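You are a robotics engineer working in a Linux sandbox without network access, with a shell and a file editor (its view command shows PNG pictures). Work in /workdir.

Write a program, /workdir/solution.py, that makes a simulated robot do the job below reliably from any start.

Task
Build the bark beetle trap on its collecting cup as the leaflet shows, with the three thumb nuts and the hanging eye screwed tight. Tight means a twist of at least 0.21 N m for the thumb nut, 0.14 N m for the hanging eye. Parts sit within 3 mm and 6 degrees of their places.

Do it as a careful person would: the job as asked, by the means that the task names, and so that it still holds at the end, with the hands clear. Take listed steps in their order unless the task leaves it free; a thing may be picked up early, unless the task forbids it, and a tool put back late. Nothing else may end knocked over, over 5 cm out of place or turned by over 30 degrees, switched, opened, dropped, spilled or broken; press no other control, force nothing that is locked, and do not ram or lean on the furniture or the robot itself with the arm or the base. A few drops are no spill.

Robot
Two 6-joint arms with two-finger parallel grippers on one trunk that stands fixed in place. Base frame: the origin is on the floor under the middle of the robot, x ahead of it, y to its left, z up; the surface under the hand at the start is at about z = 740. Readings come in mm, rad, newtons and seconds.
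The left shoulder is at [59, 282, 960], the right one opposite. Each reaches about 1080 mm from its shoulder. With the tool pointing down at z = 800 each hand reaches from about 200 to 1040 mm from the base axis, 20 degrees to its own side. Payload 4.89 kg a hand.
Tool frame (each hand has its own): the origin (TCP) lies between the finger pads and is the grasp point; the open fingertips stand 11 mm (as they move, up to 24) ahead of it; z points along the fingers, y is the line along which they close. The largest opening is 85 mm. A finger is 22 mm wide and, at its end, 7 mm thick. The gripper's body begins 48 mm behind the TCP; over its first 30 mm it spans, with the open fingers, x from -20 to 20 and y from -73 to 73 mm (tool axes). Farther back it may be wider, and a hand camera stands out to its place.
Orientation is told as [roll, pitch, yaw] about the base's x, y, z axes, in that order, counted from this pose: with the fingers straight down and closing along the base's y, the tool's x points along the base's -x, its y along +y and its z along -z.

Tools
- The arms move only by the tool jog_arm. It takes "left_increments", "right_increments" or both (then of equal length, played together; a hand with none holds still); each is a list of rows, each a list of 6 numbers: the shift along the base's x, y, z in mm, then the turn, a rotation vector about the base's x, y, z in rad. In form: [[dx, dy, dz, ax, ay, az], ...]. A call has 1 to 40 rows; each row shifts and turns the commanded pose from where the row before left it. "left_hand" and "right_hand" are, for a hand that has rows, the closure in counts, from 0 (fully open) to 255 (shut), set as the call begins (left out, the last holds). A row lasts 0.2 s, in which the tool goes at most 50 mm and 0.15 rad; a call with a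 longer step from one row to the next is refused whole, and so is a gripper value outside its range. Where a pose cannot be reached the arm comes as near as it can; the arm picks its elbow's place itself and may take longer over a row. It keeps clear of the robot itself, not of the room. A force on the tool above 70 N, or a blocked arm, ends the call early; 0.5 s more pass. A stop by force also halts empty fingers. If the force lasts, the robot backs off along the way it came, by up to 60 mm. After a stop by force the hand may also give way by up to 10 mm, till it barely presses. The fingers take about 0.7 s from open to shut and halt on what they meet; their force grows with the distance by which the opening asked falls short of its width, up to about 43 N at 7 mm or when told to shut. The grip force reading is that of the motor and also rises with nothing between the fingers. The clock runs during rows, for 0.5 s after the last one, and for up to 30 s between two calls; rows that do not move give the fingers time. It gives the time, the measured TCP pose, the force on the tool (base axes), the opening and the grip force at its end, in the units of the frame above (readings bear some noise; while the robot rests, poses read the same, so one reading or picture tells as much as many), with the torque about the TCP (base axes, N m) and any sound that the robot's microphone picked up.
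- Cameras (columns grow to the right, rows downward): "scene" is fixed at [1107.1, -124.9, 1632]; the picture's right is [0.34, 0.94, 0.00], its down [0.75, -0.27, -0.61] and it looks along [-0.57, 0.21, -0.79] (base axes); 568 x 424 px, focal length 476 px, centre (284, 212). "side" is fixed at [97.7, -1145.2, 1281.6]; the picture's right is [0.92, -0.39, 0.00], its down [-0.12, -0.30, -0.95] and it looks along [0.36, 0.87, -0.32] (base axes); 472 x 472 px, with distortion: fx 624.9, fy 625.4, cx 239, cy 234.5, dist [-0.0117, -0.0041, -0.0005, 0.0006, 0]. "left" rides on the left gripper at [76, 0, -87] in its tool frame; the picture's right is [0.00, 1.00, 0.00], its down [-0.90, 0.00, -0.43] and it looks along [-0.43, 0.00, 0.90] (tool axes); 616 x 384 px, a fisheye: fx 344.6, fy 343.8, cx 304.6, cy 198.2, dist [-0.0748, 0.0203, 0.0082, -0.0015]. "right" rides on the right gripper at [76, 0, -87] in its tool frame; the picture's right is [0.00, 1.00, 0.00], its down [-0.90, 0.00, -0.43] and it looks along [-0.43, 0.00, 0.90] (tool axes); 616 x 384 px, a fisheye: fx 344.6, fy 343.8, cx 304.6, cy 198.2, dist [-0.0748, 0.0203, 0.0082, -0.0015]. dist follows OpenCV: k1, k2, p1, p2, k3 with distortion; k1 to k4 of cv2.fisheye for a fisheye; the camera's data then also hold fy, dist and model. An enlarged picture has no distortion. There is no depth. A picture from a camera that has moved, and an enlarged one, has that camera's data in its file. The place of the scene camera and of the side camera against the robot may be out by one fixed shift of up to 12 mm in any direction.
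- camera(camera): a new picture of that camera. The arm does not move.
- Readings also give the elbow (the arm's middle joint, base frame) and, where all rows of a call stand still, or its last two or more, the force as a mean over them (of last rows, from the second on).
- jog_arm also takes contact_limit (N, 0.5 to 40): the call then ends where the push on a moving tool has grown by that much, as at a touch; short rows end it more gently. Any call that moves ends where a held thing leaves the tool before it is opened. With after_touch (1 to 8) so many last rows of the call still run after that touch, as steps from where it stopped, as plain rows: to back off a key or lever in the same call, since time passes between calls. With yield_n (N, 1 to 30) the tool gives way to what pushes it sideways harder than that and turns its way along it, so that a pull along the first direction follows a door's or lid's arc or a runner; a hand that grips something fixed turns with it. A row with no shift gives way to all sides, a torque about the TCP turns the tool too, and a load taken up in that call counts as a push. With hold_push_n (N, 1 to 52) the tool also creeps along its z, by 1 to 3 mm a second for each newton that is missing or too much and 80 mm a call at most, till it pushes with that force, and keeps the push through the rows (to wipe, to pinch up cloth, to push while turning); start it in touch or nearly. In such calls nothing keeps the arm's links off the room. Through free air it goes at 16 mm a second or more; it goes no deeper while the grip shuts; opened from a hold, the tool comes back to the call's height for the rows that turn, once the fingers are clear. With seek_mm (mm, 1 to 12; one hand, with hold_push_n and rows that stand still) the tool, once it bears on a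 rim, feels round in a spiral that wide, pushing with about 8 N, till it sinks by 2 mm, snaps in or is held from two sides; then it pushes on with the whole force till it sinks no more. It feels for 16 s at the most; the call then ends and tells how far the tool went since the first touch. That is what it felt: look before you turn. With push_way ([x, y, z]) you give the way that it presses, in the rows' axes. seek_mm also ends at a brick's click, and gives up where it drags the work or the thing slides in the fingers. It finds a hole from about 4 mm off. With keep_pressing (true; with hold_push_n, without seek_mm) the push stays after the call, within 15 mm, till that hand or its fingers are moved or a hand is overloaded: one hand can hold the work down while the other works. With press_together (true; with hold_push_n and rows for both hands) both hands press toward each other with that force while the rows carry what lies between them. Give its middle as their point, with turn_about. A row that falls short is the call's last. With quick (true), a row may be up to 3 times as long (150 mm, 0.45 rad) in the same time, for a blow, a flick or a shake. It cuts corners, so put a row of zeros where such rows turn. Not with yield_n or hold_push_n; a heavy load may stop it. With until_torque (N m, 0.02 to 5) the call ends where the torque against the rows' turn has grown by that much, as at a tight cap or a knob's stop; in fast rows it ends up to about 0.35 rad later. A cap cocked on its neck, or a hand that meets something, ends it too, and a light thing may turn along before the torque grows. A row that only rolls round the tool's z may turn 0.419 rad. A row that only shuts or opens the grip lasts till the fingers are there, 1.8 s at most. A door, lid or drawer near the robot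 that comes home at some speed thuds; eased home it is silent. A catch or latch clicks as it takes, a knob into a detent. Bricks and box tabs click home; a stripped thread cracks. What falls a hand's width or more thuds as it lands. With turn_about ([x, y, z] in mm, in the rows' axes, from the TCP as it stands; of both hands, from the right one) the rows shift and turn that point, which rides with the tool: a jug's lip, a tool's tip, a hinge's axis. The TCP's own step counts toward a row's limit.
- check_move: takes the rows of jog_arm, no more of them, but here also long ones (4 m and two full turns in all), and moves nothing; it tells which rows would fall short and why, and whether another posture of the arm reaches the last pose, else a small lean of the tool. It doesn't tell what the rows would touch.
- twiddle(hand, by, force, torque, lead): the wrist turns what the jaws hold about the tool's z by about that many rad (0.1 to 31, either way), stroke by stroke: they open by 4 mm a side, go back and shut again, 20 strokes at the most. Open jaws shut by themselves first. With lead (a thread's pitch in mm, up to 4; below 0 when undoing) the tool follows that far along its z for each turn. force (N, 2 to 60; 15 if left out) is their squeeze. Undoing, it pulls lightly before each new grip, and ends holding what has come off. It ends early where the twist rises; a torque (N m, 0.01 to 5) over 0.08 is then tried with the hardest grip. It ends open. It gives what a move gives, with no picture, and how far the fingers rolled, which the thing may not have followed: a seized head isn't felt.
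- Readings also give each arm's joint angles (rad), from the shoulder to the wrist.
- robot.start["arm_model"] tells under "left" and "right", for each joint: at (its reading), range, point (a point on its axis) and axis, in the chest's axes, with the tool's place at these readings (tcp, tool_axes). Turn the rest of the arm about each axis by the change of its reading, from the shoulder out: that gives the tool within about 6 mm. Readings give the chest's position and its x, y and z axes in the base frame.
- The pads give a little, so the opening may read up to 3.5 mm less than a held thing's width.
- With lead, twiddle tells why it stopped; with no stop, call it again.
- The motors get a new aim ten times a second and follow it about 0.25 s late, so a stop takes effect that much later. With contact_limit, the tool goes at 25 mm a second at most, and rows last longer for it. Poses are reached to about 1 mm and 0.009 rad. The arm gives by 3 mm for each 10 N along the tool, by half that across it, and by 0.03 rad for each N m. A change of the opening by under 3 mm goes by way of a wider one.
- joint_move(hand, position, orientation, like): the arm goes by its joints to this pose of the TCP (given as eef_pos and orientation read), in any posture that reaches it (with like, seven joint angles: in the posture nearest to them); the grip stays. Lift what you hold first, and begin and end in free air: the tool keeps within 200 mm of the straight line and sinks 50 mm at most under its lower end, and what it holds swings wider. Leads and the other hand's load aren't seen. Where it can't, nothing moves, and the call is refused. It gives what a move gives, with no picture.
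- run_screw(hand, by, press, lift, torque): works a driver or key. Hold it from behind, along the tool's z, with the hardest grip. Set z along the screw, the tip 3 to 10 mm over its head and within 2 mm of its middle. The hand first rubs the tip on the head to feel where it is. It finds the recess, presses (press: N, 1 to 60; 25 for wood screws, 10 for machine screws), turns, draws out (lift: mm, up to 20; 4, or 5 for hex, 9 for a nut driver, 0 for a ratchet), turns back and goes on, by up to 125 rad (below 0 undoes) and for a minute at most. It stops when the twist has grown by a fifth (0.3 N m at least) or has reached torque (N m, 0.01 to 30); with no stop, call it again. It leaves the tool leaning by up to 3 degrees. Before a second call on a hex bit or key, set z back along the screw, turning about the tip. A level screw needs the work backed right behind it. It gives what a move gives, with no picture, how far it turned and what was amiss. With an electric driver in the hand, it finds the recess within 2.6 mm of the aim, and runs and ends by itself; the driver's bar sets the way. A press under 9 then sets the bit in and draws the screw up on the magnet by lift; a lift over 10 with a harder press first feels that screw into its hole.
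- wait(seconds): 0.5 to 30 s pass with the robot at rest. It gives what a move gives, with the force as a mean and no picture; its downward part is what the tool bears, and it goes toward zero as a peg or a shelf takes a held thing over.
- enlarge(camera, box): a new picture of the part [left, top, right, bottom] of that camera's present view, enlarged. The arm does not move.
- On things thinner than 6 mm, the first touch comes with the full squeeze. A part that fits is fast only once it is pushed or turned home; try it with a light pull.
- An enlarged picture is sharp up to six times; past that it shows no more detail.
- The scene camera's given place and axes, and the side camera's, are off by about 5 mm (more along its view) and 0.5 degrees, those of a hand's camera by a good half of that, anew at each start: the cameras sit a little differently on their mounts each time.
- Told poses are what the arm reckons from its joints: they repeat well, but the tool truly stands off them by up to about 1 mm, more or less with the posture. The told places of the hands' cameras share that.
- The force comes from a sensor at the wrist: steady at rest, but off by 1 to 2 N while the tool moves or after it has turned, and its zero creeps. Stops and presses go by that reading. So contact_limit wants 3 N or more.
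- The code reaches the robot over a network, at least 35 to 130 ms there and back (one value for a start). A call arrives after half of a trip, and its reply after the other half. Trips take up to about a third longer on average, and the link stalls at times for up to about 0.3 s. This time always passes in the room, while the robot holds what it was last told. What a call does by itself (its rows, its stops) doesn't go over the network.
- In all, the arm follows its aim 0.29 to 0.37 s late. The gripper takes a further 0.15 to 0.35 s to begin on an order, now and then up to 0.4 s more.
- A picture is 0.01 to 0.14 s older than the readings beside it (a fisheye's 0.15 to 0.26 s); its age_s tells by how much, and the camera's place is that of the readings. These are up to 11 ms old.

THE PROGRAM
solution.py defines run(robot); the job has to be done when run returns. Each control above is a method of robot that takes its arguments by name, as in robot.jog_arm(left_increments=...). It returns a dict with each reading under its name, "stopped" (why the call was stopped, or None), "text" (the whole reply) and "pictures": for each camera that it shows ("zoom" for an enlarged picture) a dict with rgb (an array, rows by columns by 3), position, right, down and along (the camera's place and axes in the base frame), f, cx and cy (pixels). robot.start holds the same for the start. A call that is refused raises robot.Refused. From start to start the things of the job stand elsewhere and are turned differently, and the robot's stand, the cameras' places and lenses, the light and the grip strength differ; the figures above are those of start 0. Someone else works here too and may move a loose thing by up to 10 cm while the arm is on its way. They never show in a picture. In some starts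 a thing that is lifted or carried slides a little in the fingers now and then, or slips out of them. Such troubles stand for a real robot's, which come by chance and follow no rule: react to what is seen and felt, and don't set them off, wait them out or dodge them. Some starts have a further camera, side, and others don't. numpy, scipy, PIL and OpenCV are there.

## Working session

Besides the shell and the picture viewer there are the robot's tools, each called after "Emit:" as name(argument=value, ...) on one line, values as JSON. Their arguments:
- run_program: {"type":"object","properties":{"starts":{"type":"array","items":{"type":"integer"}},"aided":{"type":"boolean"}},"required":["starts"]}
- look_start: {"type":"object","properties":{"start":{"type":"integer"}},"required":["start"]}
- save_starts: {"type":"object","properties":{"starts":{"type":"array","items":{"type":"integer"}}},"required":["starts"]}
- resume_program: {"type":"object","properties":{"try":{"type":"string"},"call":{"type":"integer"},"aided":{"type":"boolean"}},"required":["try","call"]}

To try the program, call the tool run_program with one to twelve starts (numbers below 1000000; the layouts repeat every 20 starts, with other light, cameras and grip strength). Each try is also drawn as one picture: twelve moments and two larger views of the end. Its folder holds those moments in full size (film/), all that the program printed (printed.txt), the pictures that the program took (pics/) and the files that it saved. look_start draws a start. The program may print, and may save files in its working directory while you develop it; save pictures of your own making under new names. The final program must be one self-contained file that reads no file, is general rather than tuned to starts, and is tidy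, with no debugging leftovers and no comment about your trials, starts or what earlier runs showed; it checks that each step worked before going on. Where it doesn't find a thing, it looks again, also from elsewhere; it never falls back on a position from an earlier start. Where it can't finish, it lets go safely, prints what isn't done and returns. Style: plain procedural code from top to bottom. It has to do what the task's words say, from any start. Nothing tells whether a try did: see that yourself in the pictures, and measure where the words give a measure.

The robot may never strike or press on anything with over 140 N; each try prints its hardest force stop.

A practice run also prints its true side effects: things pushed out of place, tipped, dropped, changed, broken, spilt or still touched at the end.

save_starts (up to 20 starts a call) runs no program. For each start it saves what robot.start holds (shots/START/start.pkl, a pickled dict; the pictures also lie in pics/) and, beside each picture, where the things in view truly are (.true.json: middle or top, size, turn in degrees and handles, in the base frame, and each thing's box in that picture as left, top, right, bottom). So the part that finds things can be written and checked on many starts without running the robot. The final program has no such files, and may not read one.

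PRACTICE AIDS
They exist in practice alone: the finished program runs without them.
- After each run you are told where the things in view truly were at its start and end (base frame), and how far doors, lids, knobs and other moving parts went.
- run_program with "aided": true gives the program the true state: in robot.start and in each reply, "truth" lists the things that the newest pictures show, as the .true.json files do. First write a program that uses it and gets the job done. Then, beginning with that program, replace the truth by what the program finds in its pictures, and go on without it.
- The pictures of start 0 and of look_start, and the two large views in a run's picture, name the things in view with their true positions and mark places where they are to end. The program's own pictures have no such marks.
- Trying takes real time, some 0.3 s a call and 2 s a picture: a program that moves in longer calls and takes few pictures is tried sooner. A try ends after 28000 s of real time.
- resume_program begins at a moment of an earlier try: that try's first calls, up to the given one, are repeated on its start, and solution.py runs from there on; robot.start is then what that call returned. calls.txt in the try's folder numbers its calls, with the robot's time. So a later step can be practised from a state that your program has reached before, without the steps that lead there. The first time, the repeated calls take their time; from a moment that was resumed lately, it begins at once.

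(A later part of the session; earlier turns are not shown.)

```bash
cd /workdir; cat src/c_vision.py src/d_survey.py
```

```text
# ---------------------------------------------------------------- measuring in pictures

def fingertip(opening):
    """How far the fingertips stand ahead of the TCP."""
    return np.sqrt(57.0 ** 2 - (opening / 2 - 5.0) ** 2) - 32.0


def make_view(picture, hand, tool, opening):
    return SimpleNamespace(lens=picture, rgb=picture["rgb"], hand=hand, tool=tool, opening=opening, fields={})


def camera_of(view):
    return view.tool @ job.mount[view.hand]


def pixels(lens, points):
    """Where points, given in the camera's frame, fall in its picture."""
    x, y, z = np.atleast_2d(points).T
    if lens.get("model") == "fisheye":
        radius = np.hypot(x, y) + 1e-9
        angle = np.arctan2(radius, z)
        scale = angle * np.polyval([*lens["dist"][::-1], 1.0], np.minimum(angle, 1.3) ** 2) / radius
    else:
        scale = 1 / np.maximum(z, 1.0)
    return np.c_[lens["cx"] + lens["f"] * x * scale, lens["cy"] + lens.get("fy", lens["f"]) * y * scale] - 0.5


def project(view, points):
    return pixels(view.lens, apply(inverse(camera_of(view)), points))


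def in_sight(view, points):
    """Which points lie inside the picture and are not behind a finger."""
    spots = project(view, points)
    seen = np.all((spots > 3) & (spots < np.array(view.rgb.shape[1::-1]) - 4), axis=1)
    to_tool = inverse(view.tool)
    start = apply(to_tool, points)
    rays = apply(to_tool, camera_of(view)[:3, 3]) - start + 1e-9
    half, tip = view.opening / 2, fingertip(view.opening)
    for sign in (-1, 1):
        for box in ([(-12, sign * (half + 0.3), tip - 38), (12, sign * (half + 13), tip + 1)],
                    [(-20, sign * half, -90), (20, sign * (half + 40), tip - 38)]):
            cuts = np.sort((np.array(box)[:, None] - start) / rays, axis=0)
            seen &= np.maximum(cuts[0].max(1), 0) > cuts[1].min(1)
    return seen


def edges_in_view(view, form, frame, spacing, screens=()):
    """The visible edge points (in the form's frame), their pixels and their normals in the picture."""
    eye = camera_of(view)[:3, 3]
    points, directions = outline(form, apply(inverse(frame), eye), spacing)
    placed = apply(frame, points)
    seen = in_sight(view, placed)
    for other, other_frame in screens:
        seen &= ~hidden_by(other, apply(inverse(other_frame), placed), apply(inverse(other_frame), eye))
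    spots = project(view, placed)
    along = unit(project(view, apply(frame, points + 0.1 * directions)) - spots)
    return points[seen], spots[seen], np.c_[-along[:, 1], along[:, 0]][seen]


def pixels_per_mm(view, point):
    camera = camera_of(view)
    spots = project(view, [point, point + camera[:3, 0], point + camera[:3, 1]])
    return float(np.linalg.norm(spots[1:] - spots[0], axis=1).mean())


def gradients(rgb, blur):
    smooth = cv2.GaussianBlur(rgb.astype(np.float32), (0, 0), blur)
    return cv2.Sobel(smooth, cv2.CV_32F, 1, 0) / 8, cv2.Sobel(smooth, cv2.CV_32F, 0, 1) / 8


def direction_field(rgb, floor=7.0):
    """The edge normal at each pixel as cosine and sine of twice its angle; short where the edge is faint."""
    gx, gy = gradients(rgb, 0.7)
    xx, yy, xy = (gx * gx).sum(2), (gy * gy).sum(2), (gx * gy).sum(2)
    return np.dstack([xx - yy, 2 * xy]) / (xx + yy + floor ** 2)[..., None]


def shrunk_field(view, shrink):
    if shrink not in view.fields:
        small = cv2.resize(view.rgb, None, fx=1 / shrink, fy=1 / shrink, interpolation=cv2.INTER_AREA)
        view.fields[shrink] = direction_field(small)
    return view.fields[shrink]


def edge_response(field, offsets, normals):
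    """At each pixel, how well the field agrees with edges at these offsets from it."""
    size = int(np.abs(offsets).max()) + 2
    kernel = np.zeros((2 * size + 1, 2 * size + 1, 2), np.float32)
    cols, rows = (np.rint(offsets).astype(int) + size).T
    doubled = np.c_[normals[:, 0] ** 2 - normals[:, 1] ** 2, 2 * normals[:, 0] * normals[:, 1]]
    np.add.at(kernel, (rows, cols), doubled / len(offsets))
    return sum(cv2.filter2D(field[..., i], -1, kernel[..., i], borderType=cv2.BORDER_CONSTANT) for i in (0, 1))


def search(view, form, guesses, reach, grain=0.6, screens=()):
    """Slides each guessed pose level by up to reach; gives the best score and its pose."""
    best = (0.0, guesses[0])
    for guess in guesses:
        points, spots, normals = edges_in_view(view, form, guess, 2.0, screens)
        if len(points) < 10:
            continue
        middle = apply(guess, points.mean(0))
        scale = pixels_per_mm(view, middle)
        shrink = max(1, int(round(scale * grain)))
        spots = (spots + 0.5) / shrink - 0.5
        anchor = np.rint(spots.mean(0)).astype(int)
        margin = int(np.abs(spots - anchor).max() + 1.3 * reach * scale / shrink) + 3
        low = np.maximum(anchor - margin, 0)
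        window = shrunk_field(view, shrink)[low[1]:anchor[1] + margin, low[0]:anchor[0] + margin]
        response = edge_response(window, spots - anchor, normals)
        rows, cols = np.indices(response.shape)
        slopes = (project(view, middle + np.eye(3)[:2]) - project(view, middle)) / shrink
        shifts = (np.dstack([cols, rows]) + low - anchor) @ np.linalg.inv(slopes)
        response[np.linalg.norm(shifts, axis=2) > reach] = -1
        peak = np.unravel_index(response.argmax(), response.shape)
        if response[peak] > best[0]:
            best = (float(response[peak]), pose((*shifts[peak], 0)) @ guess)
    return best


def match_edges(view, form, frame, span, screens=()):
    """For each edge point of the form, the nearest clear edge of the picture within span mm of it."""
    points, spots, normals = edges_in_view(view, form, frame, 0.7, screens)
    if len(points) == 0:
        return SimpleNamespace(view=view, points=points, spots=spots, normals=normals, scale=1.0, expected=1)
    scale = pixels_per_mm(view, apply(frame, points.mean(0)))
    if "gradients" not in view.fields:
        view.fields["gradients"] = gradients(view.rgb, 1.0)
    width = max(2.5, span * scale)
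    offsets = np.arange(-np.ceil(width) - 0.5, np.ceil(width) + 0.6, 0.5)
    samples = (spots[:, None] + offsets[:, None] * normals[:, None]).astype(np.float32)
    gx, gy = (cv2.remap(g, samples, None, cv2.INTER_CUBIC) for g in view.fields["gradients"])
    nx, ny = normals[:, 0, None, None], normals[:, 1, None, None]
    across = np.linalg.norm(gx * nx + gy * ny, axis=2)
    along = np.linalg.norm(gy * nx - gx * ny, axis=2)
    before, here, after = across[:, :-2], across[:, 1:-1], across[:, 2:]
    is_edge = (here >= before) & (here > after) & (here > 2.0) & (here > 1.5 * along[:, 1:-1])
    merit = is_edge * here / (here + 8.0) * np.exp(-(offsets[1:-1] / width) ** 2)
    pick = (np.arange(len(points)), merit.argmax(1))
    fine = 0.25 * (before - after)[pick] / np.minimum((before + after - 2 * here)[pick], -1e-6)
    spots = spots + (offsets[1:-1][pick[1]] + fine)[:, None] * normals
    found = merit[pick] > 0
    return SimpleNamespace(view=view, points=points[found], spots=spots[found], normals=normals[found],
                           scale=scale, expected=len(points))


def misfit(match, frame):
    """The distances in mm between the form's edges and those matched to them."""
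    return ((project(match.view, apply(frame, match.points)) - match.spots) * match.normals).sum(1) / match.scale


def weighed(matches, frame, span):
    """All misfits, scaled to count as a few dozen independent ones; those far out count little."""
    errors = np.concatenate([misfit(match, frame) for match in matches])
    return errors / np.hypot(span / 4, errors / 2) * 5 / np.sqrt(len(errors) + 25)


def agreement(matches, frame):
    """The share of the form's edges that the pictures show where they should be."""
    close = sum((np.abs(misfit(match, frame)) < max(0.3, 0.8 / match.scale)).sum() for match in matches)
    return close / max(30, sum(match.expected for match in matches))


def explore(view, form, frame, freedom, pivot, screens):
    """Tries many poses within the freedom on ever finer pictures; gives the best one in units of the freedom."""
    points, spots, normals = edges_in_view(view, form, frame, 2.0, screens)
    if len(points) < 10:
        return np.zeros(6)
    scale = pixels_per_mm(view, apply(frame, points.mean(0)))
    local = apply(inverse(pivot) @ frame, points)
    doubled = np.c_[normals[:, 0] ** 2 - normals[:, 1] ** 2, 2 * normals[:, 0] * normals[:, 1]] / len(points)

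    def spots_at(trials):
        steps = trials * freedom
        placed = local @ Rotation.from_rotvec(-steps[:, 3:]).as_matrix() + steps[:, None, :3]
        return project(view, apply(pivot, placed.reshape(-1, 3))).reshape(len(trials), -1, 2)

    slopes = ((spots_at(0.1 * np.eye(6)) - spots) * normals).sum(2) / (0.1 * scale)
    random = np.random.default_rng(0)
    trials = 1.5 * random.normal(size=(1500, 6))
    for grain in (1.6, 1.2, 0.9, 0.7, 0.5, 0.4, 0.3):
        shrink = max(1, int(round(scale * grain)))
        cells = np.float32((spots_at(trials) + 0.5) / shrink - 0.5)
        scores = (cv2.remap(shrunk_field(view, shrink), cells, None, cv2.INTER_LINEAR) * doubled).sum((1, 2))
        best = trials[np.argsort(0.004 * (trials ** 2).sum(1) - scores)[:30]]
        spread = inverse(slopes @ slopes.T / len(points) / (0.35 * grain) ** 2 + 4 * np.eye(6))
        trials = np.vstack([best, np.repeat(best, 20, axis=0) + random.multivariate_normal(np.zeros(6), spread, 600)])
    return best[0]


def fit(view, form, frame, freedom, screens=(), pivot=None, near=False):
    """Fits the form to the picture's edges; gives the pose and its agreement with them.
    Freedom is how far it is likely to have shifted along and turned about the pivot's axes."""
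    pivot = pose(frame[:3, 3]) if pivot is None else pivot
    local = inverse(pivot) @ frame

    def moved(values):
        return pivot @ pose(*np.split(values * freedom, 2)) @ local

    values = np.zeros(6) if near else explore(view, form, frame, freedom, pivot, screens)
    for span in (0.8, 0.5, 0.35):
        matches = [match_edges(view, form, moved(values), span, screens)]
        values = least_squares(lambda v: np.r_[weighed(matches, moved(v), span), v], values, method="lm").x
    return moved(values), agreement(matches, moved(values))


# ---------------------------------------------------------------- finding the parts on the table

MAP_CORNER = np.array([250.0, -580.0])
MAP_CELL = 1.25
MAP_SIZE = (680, 1024)
COUNT = {"cup": 1, "roof": 1, "funnel": 3, "sieve": 1, "holder": 1, "short": 6, "long": 3, "vial": 1,
         "nut": 3, "eye": 1}
LARGE = ("cup", "roof", "funnel", "sieve", "holder")
ROLLING = ("short", "long", "vial")
SMALL = ROLLING + ("nut", "eye")
SYMMETRY = {"cup": THIRD, "roof": THIRD, "funnel": THIRD, "holder": THIRD, "eye": np.pi}
LOW = 7
EDGE_LEVEL = {"cup": 56, "roof": LOW, "funnel": 56, "sieve": LOW, "holder": LOW, "short": 42, "long": 56,
              "vial": 42, "nut": 20, "eye": 20}
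# The least and the greatest red, green and blue of a part, as shares of its strongest colour.
TINT = {"short": ((0.82, 0.85, 0.72), (1, 1, 1)), "long": ((0.97, 0.3, 0), (1, 0.93, 0.72)),
        "vial": ((0.97, 0, 0), (1, 0.92, 0.6)), "nut": ((0.85, 0.62, 0), (1, 1, 0.75)),
        "eye": ((0.68, 0.7, 0.55), (1, 1, 1)), "funnel": ((0, 0, 0), (1, 1, 1)),
        "cup": ((0.7, 0.6, 0.35), (1, 1, 1)), "sieve": ((0.7, 0.75, 0.65), (1, 1, 1)),
        "roof": ((0, 0.97, 0), (0.9, 1, 0.95)), "holder": ((0, 0, 0), (1, 1, 1))}


def map_points(cells, z):
    cells = np.asarray(cells, float).reshape(-1, 2)
    return np.c_[MAP_CORNER + MAP_CELL * cells, np.full(len(cells), z)]


def map_cells(points):
    cells = np.rint((np.asarray(points)[..., :2] - MAP_CORNER) / MAP_CELL).astype(int)
    return tuple(np.clip(cells, 0, np.array(MAP_SIZE) - 1).T)


def top_view(views, z):
    """The views merged on the level z, steep and sharp ones counting most: colours and edge directions."""
    coarse = (MAP_SIZE[0] // 8, MAP_SIZE[1] // 8)
    points = map_points(np.indices(coarse).transpose(1, 2, 0) * 8 + 3.5, z)
    total = np.full((*MAP_SIZE, 6), 1e-6, np.float32)
    for view in views:
        steep = in_sight(view, points) * unit(camera_of(view)[:3, 3] - points)[:, 2] ** 10
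        steep = cv2.erode(steep.reshape(coarse).astype(np.float32), np.ones((3, 3)))
        steep = np.maximum(steep - 0.03, 0) * (view.lens["f"] / 350) ** 2
        left, top, width, height = cv2.boundingRect(np.uint8(steep > 0))
        if width:
            part, size = np.s_[top:top + height, left:left + width], (8 * width, 8 * height)
            spots = cv2.resize(project(view, points).reshape(*coarse, 2).astype(np.float32)[part], size)
            flat = cv2.remap(view.rgb, spots, None, cv2.INTER_LINEAR, borderMode=cv2.BORDER_REPLICATE)
            layers = np.dstack([flat, direction_field(flat), np.ones(size[::-1], np.float32)])
            total[8 * top:8 * (top + height), 8 * left:8 * (left + width)] += (
                layers * cv2.resize(steep[part], size)[..., None])
    total /= total[..., 5:] + 1e-3
    return SimpleNamespace(colour=total[..., :3], field=total[..., 3:5])


def resting_poses(kind, lying, xy, floor, angle_step):
    """The poses that a part can have, standing or lying with its middle over xy."""
    if lying:
        rest = up(RADIUS[kind]) @ pose(turn=(0, np.pi / 2, 0)) @ up(-HEIGHT[kind] / 2)
        angles = np.arange(0, np.pi, angle_step)
    else:
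        rest, angles = np.eye(4), np.arange(0, SYMMETRY.get(kind, angle_step), angle_step)
    return [pose((*xy, floor), (0, 0, angle)) @ rest for angle in angles]


def middle_of(part):
    return apply(part.frame, (0, 0, HEIGHT[part.kind] / 2))


def floor_at(point):
    return TABLE + TRAY_FLOOR * job.trays[map_cells(point)]


def likely_spots(field, kind, lying, level):
    """Where the top view's edges look like the part's edges at that level, the likeliest first."""
    if kind == "eye":
        # Bright metal has no steady outline, but it shows edges in all directions at once.
        response = 4 * (cv2.GaussianBlur(np.linalg.norm(field, axis=2), (0, 0), 6)
                        - np.linalg.norm(cv2.GaussianBlur(field, (0, 0), 6), axis=2))
    else:
        response = np.zeros(MAP_SIZE, np.float32)
        angle_step = 0.06 if kind == "holder" else np.pi / 14 if lying else np.pi
        for frame in resting_poses(kind, lying, (0, 0), 0, angle_step):
            points, directions = outline(SHAPES[kind], apply(inverse(frame), (0, 0, 2000)), 1.0)
            points, directions = apply(frame, points), directions @ frame[:3, :3].T
            keep = (np.abs(points[:, 2] - level) < 10) & (np.abs(directions[:, 2]) < 0.9)
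            normals = unit(np.c_[directions[keep, 0], -directions[keep, 1]])
            response = np.maximum(response, edge_response(field, points[keep, 1::-1] / MAP_CELL, normals))
    peaks = np.argwhere((response == cv2.dilate(response, np.ones((15, 15)))) & (response > 0.15))
    return map_points(peaks[np.argsort(-response[tuple(peaks.T)])], 0)[:, :2]


def tint_of(view, form, frame):
    """The middle colour inside the form's outline, as shares of its strongest channel."""
    mask = np.zeros(view.rgb.shape[:2], np.uint8)
    spots = edges_in_view(view, form, frame, 2.0)[1]
    if len(spots) < 3:
        return np.ones(3)
    cv2.fillConvexPoly(mask, cv2.convexHull(np.int32(np.rint(0.85 * spots + 0.15 * spots.mean(0)))), 1)
    colour = np.median(view.rgb[mask > 0], axis=0) + 1.0
    return colour / colour.max()


def tint_agreement(kind, tint):
    return float(np.exp(-np.sum((tint - np.clip(tint, *TINT[kind])) ** 2) / 0.1 ** 2))


def judge(views, kind, lying, xy):
    """Scores a part at a spot by its whole outline and its colour in the best views."""
    middle = np.array([*xy, TABLE + HEIGHT[kind] / 2])
    around = middle + min(RADIUS[kind] + 10, 45) * np.array([(1, 0, 0), (-1, 0, 0), (0, 1, 0), (0, -1, 0)])
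    ranked = sorted(((unit(camera_of(view)[:3, 3] - middle)[2] ** 5 * view.lens["f"], view) for view in views),
                    key=lambda pair: -pair[0])
    guesses = resting_poses(kind, lying, xy, floor_at(xy), 0.03 if kind in LARGE else np.pi / 20)
    weights, scores, tints = [], [], []
    for weight, view in ranked:
        if len(scores) < 4 and max(scores, default=1) > 0.3 and in_sight(view, around).all():
            score, frame = search(view, SHAPES[kind], guesses, 3.0 if scores else 14.0 if kind == "eye" else 6.0)
            guesses = guesses if scores else [frame]
            weights.append(weight)
            scores.append(score)
            tints.append(tint_of(view, SHAPES[kind], frame))
    score = np.average(scores, weights=weights) * tint_agreement(kind, np.median(tints, axis=0)) if scores else 0.0
    return SimpleNamespace(kind=kind, frame=guesses[0], lying=lying, score=score, tints=tints)


def find_trays(colour):
    blue = (colour[..., 2] > 1.18 * colour[..., 0]) & (colour[..., 2] > 0.97 * colour[..., 1]) & (colour[..., 2] > 70)
    blue = cv2.morphologyEx(np.uint8(blue), cv2.MORPH_OPEN, np.ones((5, 5)))
    trays = np.zeros(MAP_SIZE, np.uint8)
    for contour in cv2.findContours(blue, cv2.RETR_EXTERNAL, cv2.CHAIN_APPROX_SIMPLE)[0]:
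        if cv2.contourArea(contour) * MAP_CELL ** 2 > 15000:
            cv2.fillConvexPoly(trays, np.int32(cv2.boxPoints(cv2.minAreaRect(contour))), 1)
    return trays


def find_wood(colour):
    return (colour[..., 0] > 1.3 * colour[..., 2]) & (colour[..., 0] > 1.1 * colour[..., 1])


def find_leaflet(low):
    """The pose of the leaflet's lower edge: a long line with the bare table before it and print behind it."""
    wood = np.float32(find_wood(low.colour))
    printed = (1 - wood) * (1 - job.trays) * np.minimum(8 * cv2.blur(np.linalg.norm(low.field, axis=2), (25, 25)), 1)
    wood, printed = (cv2.resize(layer, None, fx=0.25, fy=0.25, interpolation=cv2.INTER_AREA) for layer in (wood, printed))
    x, y = (np.indices((91, 91)) - 45) * 4 * MAP_CELL
    best = (0.3, None)
    for angle in np.arange(-0.8, 0.8, 0.025):
        ahead, aside = x * np.cos(angle) + y * np.sin(angle), y * np.cos(angle) - x * np.sin(angle)
        before, behind = (np.float32((abs(aside) < 205) & (abs(ahead - at) < abs(at))) for at in (-8, 15))
        response = cv2.filter2D(wood, -1, before / before.sum()) * cv2.filter2D(printed, -1, behind / behind.sum())
        if response.max() > best[0]:
            cell = np.array(np.unravel_index(response.argmax(), response.shape)) * 4 + 1.5
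            best = (response.max(), pose(map_points(cell, TABLE)[0], (0, 0, angle)))
    return best[1]


def taken(xy, parts, leaflet):
    """Whether the spot belongs to one of the parts or to the leaflet."""
    if leaflet is not None:
        ahead, aside, _ = apply(inverse(leaflet), (*xy, TABLE))
        if ahead > 0 and abs(aside) < 215 + ahead / 2:
            return True
    for part in parts:
        core = {"cup": 60, "funnel": 45, "holder": 20, "roof": 84, "sieve": 44}.get(part.kind, RADIUS[part.kind] + 7)
        axis = apply(part.frame, [(0, 0, share * HEIGHT[part.kind]) for share in (0.2, 0.5, 0.8)])
        lugs = apply(part.frame, np.c_[ROD_XY, np.zeros(3)])
        if (np.linalg.norm(axis[:, :2] - xy, axis=1).min() < core
                or part.kind in LARGE and part.kind in SYMMETRY and np.linalg.norm(lugs[:, :2] - xy, axis=1).min() < 16):
            return True
    return False


def recognise(views, kinds, known):
    """The loose parts of these kinds that the views show, apart from the known ones. Also maps the table."""
    tops = {level: top_view(views, TABLE + level) for level in {LOW} | {EDGE_LEVEL[kind] for kind in kinds}}
    job.trays = find_trays(tops[LOW].colour)
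    job.wood = find_wood(tops[LOW].colour)
    job.clutter = np.linalg.norm(tops[LOW].field, axis=2)
    leaflet = find_leaflet(tops[LOW])
    if leaflet is not None:
        job.leaflet = apply(leaflet, [(0.45 * z, y, z) for z in range(10, 280, 15) for y in range(-225, 226, 15)])
    found = []
    for group in (LARGE, SMALL):
        candidates = []
        for kind in (kind for kind in group if kind in kinds):
            for lying in (False, True)[:1 + (kind in ROLLING)]:
                level = LOW if lying else EDGE_LEVEL[kind]
                spots = likely_spots(tops[level].field, kind, lying, level)[:150]
                spots = [xy for xy in spots if not taken(xy, known + found, leaflet)]
                spare = 2 if kind in LARGE else 5 if lying else 25
                candidates += [judge(views, kind, lying, xy) for xy in spots[:COUNT[kind] + spare]]
        job.candidates = candidates
        for part in sorted(candidates, key=lambda part: -part.score):
            wanted = sum(other.kind == part.kind for other in known + found) < COUNT[part.kind]
            if wanted and part.score > 0.36 and not taken(middle_of(part)[:2], found, None):
                found.append(part)
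    return found
```

```bash
cd /workdir; cat src/e_arm.py src/f_plan.py src/g_handle.py
```

```text
# ---------------------------------------------------------------- the arms' reach and room

DOWN = np.diag([-1.0, 1.0, -1.0, 1.0])
TRAVEL_Z = TABLE + 345.0
UPPER_ARM, FOREARM = 425.0, 392.0


def tool_pose(position, yaw=0.0, pitch=0.0):
    return pose(position, (0, 0, yaw)) @ pose(turn=(0, pitch, 0)) @ DOWN


def at_height(frame, z):
    return up(z - frame[2, 3]) @ frame


def arm_posture(hand, tool):
    """The links (start, end, radius) and the wrist's roll for a tool pose, and whether the arm reaches it."""
    axis = tool[:3, 2]
    wrist = tool[:3, 3] - 242.0 * axis
    span = wrist - job.base[hand]
    heading = np.arctan2(span[1], span[0]) + SIDE[hand] * np.arcsin(min(1.0, 134.0 / np.hypot(*span[:2])))
    ahead = np.array([np.cos(heading), np.sin(heading), 0.0])
    left = np.array([-ahead[1], ahead[0], 0.0])
    forward = unit(np.cross(axis, left))
    knuckle = wrist - 100.0 * forward
    forearm_end = knuckle + SIDE[hand] * 127.0 * left
    out, rise = (forearm_end - job.base[hand]) @ ahead, forearm_end[2] - job.base[hand][2]
    stretch = np.hypot(out, rise)
    cosine = (stretch ** 2 + FOREARM ** 2 - UPPER_ARM ** 2) / (2 * stretch * FOREARM)
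    slope = np.arctan2(rise, out) - np.arccos(np.clip(cosine, -1, 1))
    elbow = forearm_end - FOREARM * (np.cos(slope) * ahead + (0, 0, np.sin(slope)))
    roll = np.arctan2(tool[:3, 1] @ forward, -tool[:3, 0] @ forward)
    links = [(wrist + 10 * forward, knuckle - 10 * forward, 42.0), (knuckle, forearm_end + SIDE[hand] * 20 * left, 42.0),
             (forearm_end, elbow, 42.0)]
    return SimpleNamespace(links=links, roll=roll, reaches=170 < out and stretch < 806 and abs(roll) < 2.9)


def reachable(hand, tool):
    """Whether the arm reaches the pose, coming straight down from its travel height."""
    return all(arm_posture(hand, frame).reaches for frame in (tool, at_height(tool, max(TRAVEL_Z, tool[2, 3]))))


def clearance(hand, tool, opening, points):
    """The least distance from the hand and the arm to the points."""
    half, tip = opening / 2, fingertip(opening)
    boxes = [((-11, half, tip - 38), (11, half + 7, tip)), ((-8, half, tip - 38), (8, half + 13, tip - 6)),
             ((-18, half, -48), (18, half + 32, tip - 38)), ((-18, half, -48), (18, min(half + 48, 73), tip - 55)),
             ((-20, 0, -95), (20, 73, -47)), ((65, 0, -115), (99, 15, -77)), ((0, 0, -123), (70, 6, -95)),
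             ((-56, 0, -120), (0, 15, -77))]
    local = apply(inverse(tool), points)
    local[:, 1] = np.abs(local[:, 1])
    local = local[np.abs(local[:, :2]).max(1) < 130]
    gaps = [np.linalg.norm(local - np.clip(local, low, high), axis=1) for low, high in boxes]
    gaps.append(np.hypot(np.maximum(np.hypot(local[:, 0], local[:, 1]) - 41, 0), np.maximum(local[:, 2] + 94, 0)))
    high = points[points[:, 2] > tool[2, 3] + 40]
    for start, end, radius in arm_posture(hand, tool).links:
        share = np.clip((high - start) @ (end - start) / ((end - start) ** 2).sum(), 0, 1)
        gaps.append(np.linalg.norm(high - start - np.outer(share, end - start), axis=1) - radius)
    return float(np.concatenate(gaps).min(initial=30.0))


def skin(drums, spacing=7.0):
    """Points on the walls of drums (x, y, r, bottom, top)."""
    points = []
    for x, y, radius, bottom, top in drums:
        angles = np.linspace(0, 2 * np.pi, max(6, int(2 * np.pi * radius / spacing)), endpoint=False)
        for z in np.arange(top, bottom - 0.1, -1.5 * spacing):
            points.append(np.c_[x + radius * np.cos(angles), y + radius * np.sin(angles), z + 0 * angles])
    return np.vstack(points)


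SKINS = {kind: skin([(0, 0, RADIUS[kind], 0, HEIGHT[kind])], 5.0) for kind in ROLLING + ("nut", "eye")}
SKINS.update(
    cup=skin(SHAPES["cup"].solids + at_rods(3.0, ROD_TOP, ROD_TOP) + [(0, 0, 46.3, 20, 60)]),
    funnel=skin([(0, 0, 55, 42, 56)] + at_rods(10.5, 56, 56)),
    holder=skin([(0, 0, 14.6, 0, 22)] + at_rods(10.5, PLATE, PLATE)),
    roof=skin([(0, 0, 84, 3, 3), (0, 0, 12.8, 16, STUD_TOP)]),
    sieve=skin([(0, 0, 44, 4, 4), (0, 0, 7, 4, 24)]))


def obstacles(ignored=None):
    return np.vstack([job.leaflet] + [apply(part.frame, SKINS[part.kind])
                                      for part in job.parts + job.fitted if part is not ignored])


# ---------------------------------------------------------------- moving

REST = [0.0] * 6


def tool_now(hand):
    turn = Rotation.from_euler("xyz", job.reading[hand + "_orientation"]).as_rotvec()
    return pose(job.reading[hand + "_eef_pos"], turn) @ DOWN


def closure(opening):
    return int(np.clip(round(255 * (1 - opening / 85.0)), 0, 255))


def rows_to(hand, target, stride):
    """Rows from the commanded pose to the target that roll the wrist the way its joint allows."""
    start = job.aim[hand]
    roll = arm_posture(hand, target).roll - arm_posture(hand, start).roll
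    swing = step_between(start, target @ yawed(-roll))
    count = int(max(np.linalg.norm(swing[:3]) / stride, (np.linalg.norm(swing[3:]) + abs(roll)) / 0.145)) + 1
    shares = np.cumsum([0, 0.3, 0.7] + [1] * (count - 2) + [0.7, 0.3] if count > 2 else [0] + [1] * count) / count
    poses = [stepped(start, share * swing) @ yawed(share * roll) for share in shares]
    return [step_between(a, b).tolist() for a, b in zip(poses, poses[1:])]


def play(hand, rows, opening=None, **options):
    """Plays rows and keeps track of the commanded pose; tells whether they ran to their end."""
    if opening is not None:
        options[hand + "_hand"] = closure(opening)
    for first in range(0, len(rows), 40):
        poses = [job.aim[hand]]
        for row in rows[first:first + 40]:
            poses += [stepped(poses[-1], share * np.array(row)) for share in np.linspace(0.1, 1, 10)]
        job.reading = job.robot.jog_arm(**{hand + "_increments": rows[first:first + 40]}, **options)
        now = tool_now(hand)
        misses = [np.linalg.norm((frame - now)[:3] * (70, 70, 70, 1)) for frame in poses]
        if job.reading["stopped"] or misses[-1] > 5:
            job.aim[hand] = poses[np.argmin(misses)] if min(misses) < 2 else now
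            return False
        job.aim[hand] = poses[-1]
    return True


def move(hand, target, stride=45.0, **options):
    for _ in range(3):
        if play(hand, rows_to(hand, target, stride) + [REST], **options):
            return
        if job.reading["stopped"]:
            break
    raise Setback(f"the {hand} arm did not get where it was sent ({job.reading['stopped']})")


def feel_towards(hand, target, limit=6.0, stride=5.0):
    """Moves slowly and stops at a touch; tells whether the way was free."""
    return play(hand, rows_to(hand, target, stride) + [REST], contact_limit=limit)


def set_fingers(hand, opening):
    play(hand, [REST], opening=opening)
    return job.reading[hand + "_opening"]


def rise(hand):
    if job.aim[hand][2, 3] < TRAVEL_Z - 2:
        move(hand, at_height(job.aim[hand], TRAVEL_Z), 35.0)


def park(hand):
    rest = tool_pose((470, SIDE[hand] * 500, TRAVEL_Z + 15))
    if apart(job.aim[hand], rest) > 5:
        rise(hand)
        move(hand, rest)


def travel(hand, target, **options):
    """Goes to the target over everything on the table, with the other arm out of the way."""
    other = HANDS[1 - HANDS.index(hand)]
    if SIDE[hand] * (target[1, 3] - job.aim[other][1, 3]) < 450:
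        park(other)
    above = at_height(target, max(TRAVEL_Z, target[2, 3]))
    rise(hand)
    move(hand, above, **options)
    if target[2, 3] < above[2, 3] - 0.5:
        move(hand, target, 35.0)


def look(hand, points=None, margin=0.0):
    """A picture from the hand's camera; with points, an enlarged one that shows them."""
    tool, opening = tool_now(hand), job.reading[hand + "_opening"]
    if points is None:
        return make_view(job.robot.camera(camera=hand)["pictures"][hand], hand, tool, opening)
    lens = job.lens[hand]
    local = apply(inverse(tool @ job.mount[hand]), points)
    spots = np.vstack([pixels(lens, local + (shift, shift, 0)) for shift in (-margin, margin)])
    size = np.array(lens["rgb"].shape[1::-1])
    half = np.minimum(max(np.ptp(spots, axis=0).max() / 2, size[0] / 12), size / 2)
    middle = np.clip((spots.min(0) + spots.max(0)) / 2, half, size - half)
    box = [int(value) for value in (*(middle - half), *(middle + half))]
    return make_view(job.robot.enlarge(camera=hand, box=box)["pictures"]["zoom"], hand, tool, opening)


def begin(robot):
    start = robot.start
    job.robot, job.reading = robot, start
    job.aim = {hand: tool_now(hand) for hand in HANDS}
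    job.base = {hand: np.add(start["chest position"], start["arm_model"][hand]["point"][0]) for hand in HANDS}
    job.lens, job.mount = start["pictures"], {}
    for hand in HANDS:
        camera = np.eye(4)
        camera[:3] = np.column_stack([job.lens[hand][key] for key in ("right", "down", "along", "position")])
        job.mount[hand] = inverse(job.aim[hand]) @ camera
    job.parts, job.fitted, job.leaflet = [], [], np.zeros((0, 3))


def survey_views(shift):
    """Flies both hands over the table and takes a whole and an enlarged picture at each stop."""
    views = []
    for hand in HANDS:
        rise(hand)
    stops = [(490, 0, 0.25), (650, 0, 0.22), (770, 0, -0.05), (770, 240, -0.05), (650, 240, 0.22), (490, 240, 0.25)]
    for x, y, pitch in stops:
        targets = {hand: tool_pose((x + shift[0], y + shift[1] - 105 + SIDE[hand] * 240, TRAVEL_Z), 0, pitch)
                   for hand in HANDS}
        for hand in sorted(HANDS, key=lambda hand: SIDE[hand] * (job.aim[hand] - targets[hand])[1, 3]):
            move(hand, targets[hand], opening=85)
        for hand in HANDS:
            views += [look(hand), look(hand, apply(targets[hand], [(-10, 0, 300)]), 140)]
    return views


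# ---------------------------------------------------------------- choosing grips

# The width between the pads, and the height of the fingertips over the part's underside.
GRIP = {"sieve": (14.0, 8.0), "funnel": (4.0, 44.5), "short": (16.0, 24.0), "long": (16.0, 32.0),
        "holder": (29.3, 8.0), "vial": (20.0, 24.0), "roof": (25.6, 18.0), "nut": (27.0, 6.0),
        "eye": (9.0, 18.0), "cup": (6.0, 38.0)}
RIM = {"funnel": 53.6, "cup": 48.7}
FINGER_ROOM = 12.0


def grips(kind, tilt):
    """The distinct poses of the tool in the part's frame, leaning by tilt about the line between the pads."""
    width, height = GRIP[kind]
    if kind in RIM:
        spots = [yawed(angle) @ pose((RIM[kind], 0, 0), (0, 0, side * np.pi / 2))
                 for angle in np.radians(range(36, 85, 4)) for side in (-1, 1)]
    else:
        spots = [yawed(angle) for angle in np.arange(0, THIRD if kind in ("holder", "roof") else 0.1, THIRD / 8)]
    return [spot @ pose((0, 0, height + 5 * abs(tilt)), (0, tilt, 0)) @ DOWN @ up(-fingertip(width)) for spot in spots]


def spins(frame, step):
    return [frame @ yawed(angle) for angle in np.arange(0, 2 * np.pi - 0.01, step)]


def pose_cost(hand, tool, opening, points):
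    if not reachable(hand, tool):
        return np.inf
    gap = clearance(hand, tool, opening, points)
    return np.inf if gap < 1.5 else 6 / min(gap, 15) + 0.05 * arm_posture(hand, tool).roll ** 2


def best_pickup(hand, part, grip, points):
    """The cheapest pose of the tool that gives this grip on a loose part, with its cost."""
    options = []
    for frame in spins(part.frame, SYMMETRY.get(part.kind, np.pi / 18)):
        options.append((pose_cost(hand, frame @ grip, GRIP[part.kind][0] + FINGER_ROOM, points), frame @ grip))
    return min(options, key=lambda option: option[0])


def best_delivery(hand, kind, target, grip, points):
    """The cheapest of the part's equal poses at the target, with its cost and the height that it is let go at."""
    best = (np.inf, target, 0.0)
    for frame in spins(target, THIRD if SYMMETRY.get(kind) == THIRD else np.pi / 12):
        for height in range(0, {"short": 80, "sieve": 20, "funnel": 80}.get(kind, 1), 4):
            cost = pose_cost(hand, up(height) @ frame @ grip, GRIP[kind][0] + FINGER_ROOM, points)
            cost += 0.02 * height
            if cost < best[0]:
                best = (cost, frame, height)
            if cost < 2 + 0.02 * height:
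                break
    return best


def plan_transfer(part, target, tilts=(0.0, 0.15, -0.15, 0.3, -0.3, 0.45, -0.45), hands=HANDS):
    """The best hand and grip to take the part from where it is to the target."""
    points = obstacles(part)
    here, there = (points[np.linalg.norm(points[:, :2] - frame[:2, 3], axis=1) < 150 + points[:, 2] - TABLE]
                   for frame in (part.frame, target))
    best = SimpleNamespace(cost=np.inf)
    for tilt in tilts:
        for hand in hands:
            for grip in grips(part.kind, tilt):
                cost = 4 * abs(tilt) + 0.4 * (SIDE[hand] * (part.frame - job.cup.frame)[1, 3] < 0)
                if cost + 0.8 < best.cost:
                    cost += best_pickup(hand, part, grip, here)[0]
                    if cost + 0.4 < best.cost:
                        cost += best_delivery(hand, part.kind, target, grip, there)[0]
                        if cost < best.cost:
                            best = SimpleNamespace(cost=cost, part=part, hand=hand, grip=grip)
    return best


# ---------------------------------------------------------------- measuring the cameras, the cup and a held part

def set_cup(frame):
    job.cup.frame = frame
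    for part in job.fitted:
        part.frame = frame @ part.seat


def turned_about_middle(part, angles):
    middle = pose(middle_of(part))
    return [middle @ yawed(angle) @ inverse(middle) @ part.frame for angle in angles]


def locate(hand, part, reach):
    """Measures a resting part from where the hand is; gives the view and the part's pose."""
    view = look(hand, apply(part.frame, SKINS[part.kind]), reach)
    spread = 0.0 if part.kind not in SYMMETRY and not part.lying else 0.06 if part.kind in LARGE else 0.4
    guesses = turned_about_middle(part, np.unique(np.linspace(-spread, spread, 9)))
    score, frame = search(view, SHAPES[part.kind], guesses, reach)
    frame, agreeing = fit(view, CLOSE_SHAPES[part.kind], frame, (1.5, 1.5, 2, 0.02, 0.02, spread / 3 or 0.2))
    if score < 0.3 or agreeing < 0.35:
        raise Setback(f"the {part.kind} is not where it was")
    return view, frame


def calibrate(hand):
    """Finds how the camera sits on the hand, from pictures of the cup taken at three rolls of the wrist."""
    above = tool_pose((*job.cup.frame[:2, 3], TRAVEL_Z))
    inward = pose((*10 * unit(job.base[hand][:2] - above[:2, 3]), 0))
    while not reachable(hand, above):
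        above = inward @ above
    matches = []
    for roll in (-THIRD, 0, THIRD):
        travel(hand, above @ yawed(roll - arm_posture(hand, above).roll), opening=85)
        view, frame = locate(hand, job.cup, 10)
        matches.append(match_edges(view, SHAPES["cup"], frame, 0.5))
    told = job.mount[hand]

    def errors(values, span):
        job.mount[hand] = stepped(told, values[:6] * (4, 4, 4, 0.01, 0.01, 1e-4))
        job.cup.frame = stepped(at_height(frame, TABLE), values[6:] * (9, 9, 0.1, 0.02, 0.02, 0.1))
        return np.r_[2 * weighed(matches, job.cup.frame, span), values]

    values = np.zeros(12)
    for span in (8.0, 2.0, 0.5):
        values = least_squares(errors, values, args=(span,), method="lm").x
    errors(values, span)
    if min(agreement([match], job.cup.frame) for match in matches) < 0.35:
        job.mount[hand] = told
        raise Setback("the pictures of the cup do not agree")


def measure_hold(hand, part):
    """Measures how the part sits in the fingers."""
    tool = tool_now(hand)
    view = look(hand, apply(tool @ part.hold, SKINS[part.kind]), 10)
    freedom = (1, 0.5, 2, 0.02, 0.03, {"funnel": 0.08, "nut": 0.2, "holder": 0.05}.get(part.kind, 0.03))
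    frame, agreeing = fit(view, CLOSE_SHAPES[part.kind], tool @ part.hold, freedom,
                          pivot=tool @ up(fingertip(view.opening) - 6))
    if agreeing > 0.3:
        part.hold = inverse(tool) @ frame


def measure_rods(hand, held, places):
    """Measures the trap, and finely the upper ends of the given rods, as far as the held part lets them be seen."""
    screens = [(SHAPES[held.kind], tool_now(hand) @ held.hold)]
    view = look(hand, apply(job.cup.frame, SKINS["cup"]), 5)
    frame, agreeing = fit(view, trap_shape(), job.cup.frame, (2, 2, 0.3, 0.002, 0.002, 0.02), screens)
    if agreeing < 0.3:
        raise Setback("the cup is not where it was")
    if len(places) == 1:
        view = look(hand, apply(frame, at_rods(ROD_TOP - 10, places=places)), 20)
    form = rods_shape(max(ROD_TOP - 60, job.stack_top), places)
    frame, agreeing = fit(view, form, frame, (0.5, 0.5, 0.1, 1e-4, 1e-4, 0.003), screens, near=True)
    set_cup(frame)


# ---------------------------------------------------------------- picking and placing

def aim_for(hand, tool):
    """The commanded pose that should bring the readings to this pose."""
    return stepped(tool, step_between(tool_now(hand), job.aim[hand]) * (1, 1, 1, 0, 0, 0))


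def pick(plan):
    hand, part = plan.hand, plan.part
    width = GRIP[part.kind][0]
    tool = best_pickup(hand, part, plan.grip, obstacles(part))[1]
    travel(hand, at_height(tool, TABLE + 110), opening=85)
    part.frame = locate(hand, part, 14)[1]
    cost, tool = best_pickup(hand, part, plan.grip, obstacles(part))
    target = aim_for(hand, tool)
    move(hand, at_height(target, TABLE + 110), opening=width + FINGER_ROOM)
    move(hand, up(HEIGHT[part.kind] - GRIP[part.kind][1] + 8) @ target)
    if not feel_towards(hand, target, 5.0, 4.0):
        raise Setback(f"the fingers met something beside the {part.kind}")
    part.hold = inverse(tool_now(hand)) @ part.frame
    part.hold[1, 3] = inverse(plan.grip)[1, 3]
    if not max(1.0, width - 4.5) < set_fingers(hand, 0) < width + 3.5:
        raise Setback(f"the fingers did not shut on the {part.kind}")
    job.parts.remove(part)
    rise(hand)


def put(hand, part, seat):
    kind = part.kind
    cost, frame, height = best_delivery(hand, kind, job.cup.frame @ seat, inverse(part.hold), obstacles())
    if cost == np.inf:
        raise Setback(f"the {kind} cannot be brought to its place with this grip")
    part.seat = inverse(job.cup.frame) @ frame
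    mouth = {"sieve": 60.0, "vial": seat[2, 3] + 20, "funnel": ROD_TOP - LUG_BOTTOM}.get(kind, ROD_TOP)

    def tool_for(z):
        return job.cup.frame @ at_height(part.seat, z) @ inverse(part.hold)

    over = tool_for(ROD_TOP + 12)
    back = {"roof": 85, "funnel": 50, "nut": 16, "short": 10, "long": 10}.get(kind, 0)
    travel(hand, pose((*-back * unit(over[:2, 0]), 0)) @ over)
    measure_hold(hand, part)
    measure_rods(hand, part, [seat[:2, 3]] if seat[:2, 3].any() else ROD_XY)
    move(hand, aim_for(hand, tool_for(ROD_TOP + 8)))
    move(hand, aim_for(hand, tool_for(mouth + 4)), 25)
    print('  off', step_between(tool_for(mouth + 4), tool_now(hand)) * (1, 1, 1, 1e3, 1e3, 1e3))
    if kind == "nut":
        return
    if not feel_towards(hand, aim_for(hand, tool_for(mouth - 8)), 4.0, 2.0):
        raise Setback("missed")
    free = feel_towards(hand, aim_for(hand, tool_for(seat[2, 3] + height + 1.5)), 5.0)
    print('  down', free, step_between(tool_for(seat[2, 3]), tool_now(hand)) * (1, 1, 1, 1e3, 1e3, 1e3), job.reading[hand + '_ft_force'])
    set_fingers(hand, GRIP[kind][0] + FINGER_ROOM)
    part.frame = job.cup.frame @ part.seat
    job.fitted.append(part)
    rise(hand)
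    view = look(hand, apply(part.frame, SKINS[kind]), 10)
    frame, agreeing = fit(view, SHAPES[kind], part.frame, (1, 1, 2, 0.02, 0.02, 0.01))


def leaflet_steps():
    """The parts in the leaflet's order, each with its seat in the cup's frame."""
    steps, level = [("sieve", up(9.0))], SLEEVE_TOP
    for kind in ("funnel", "short", "funnel", "short", "funnel", "holder", "long", "roof", "nut"):
        if kind in LARGE:
            steps.append((kind, up(level - LUG_BOTTOM * (kind == "funnel"))))
        else:
            steps += [(kind, pose((x, y, level))) for x, y in ROD_XY]
        if kind == "holder":
            steps.append(("vial", up(level + 3.0)))
        if kind == "nut":
            steps.append(("eye", up(level - PLATE + BOSS_TOP)))
        level += PLATE if kind in LARGE else HEIGHT[kind]
    return steps
```

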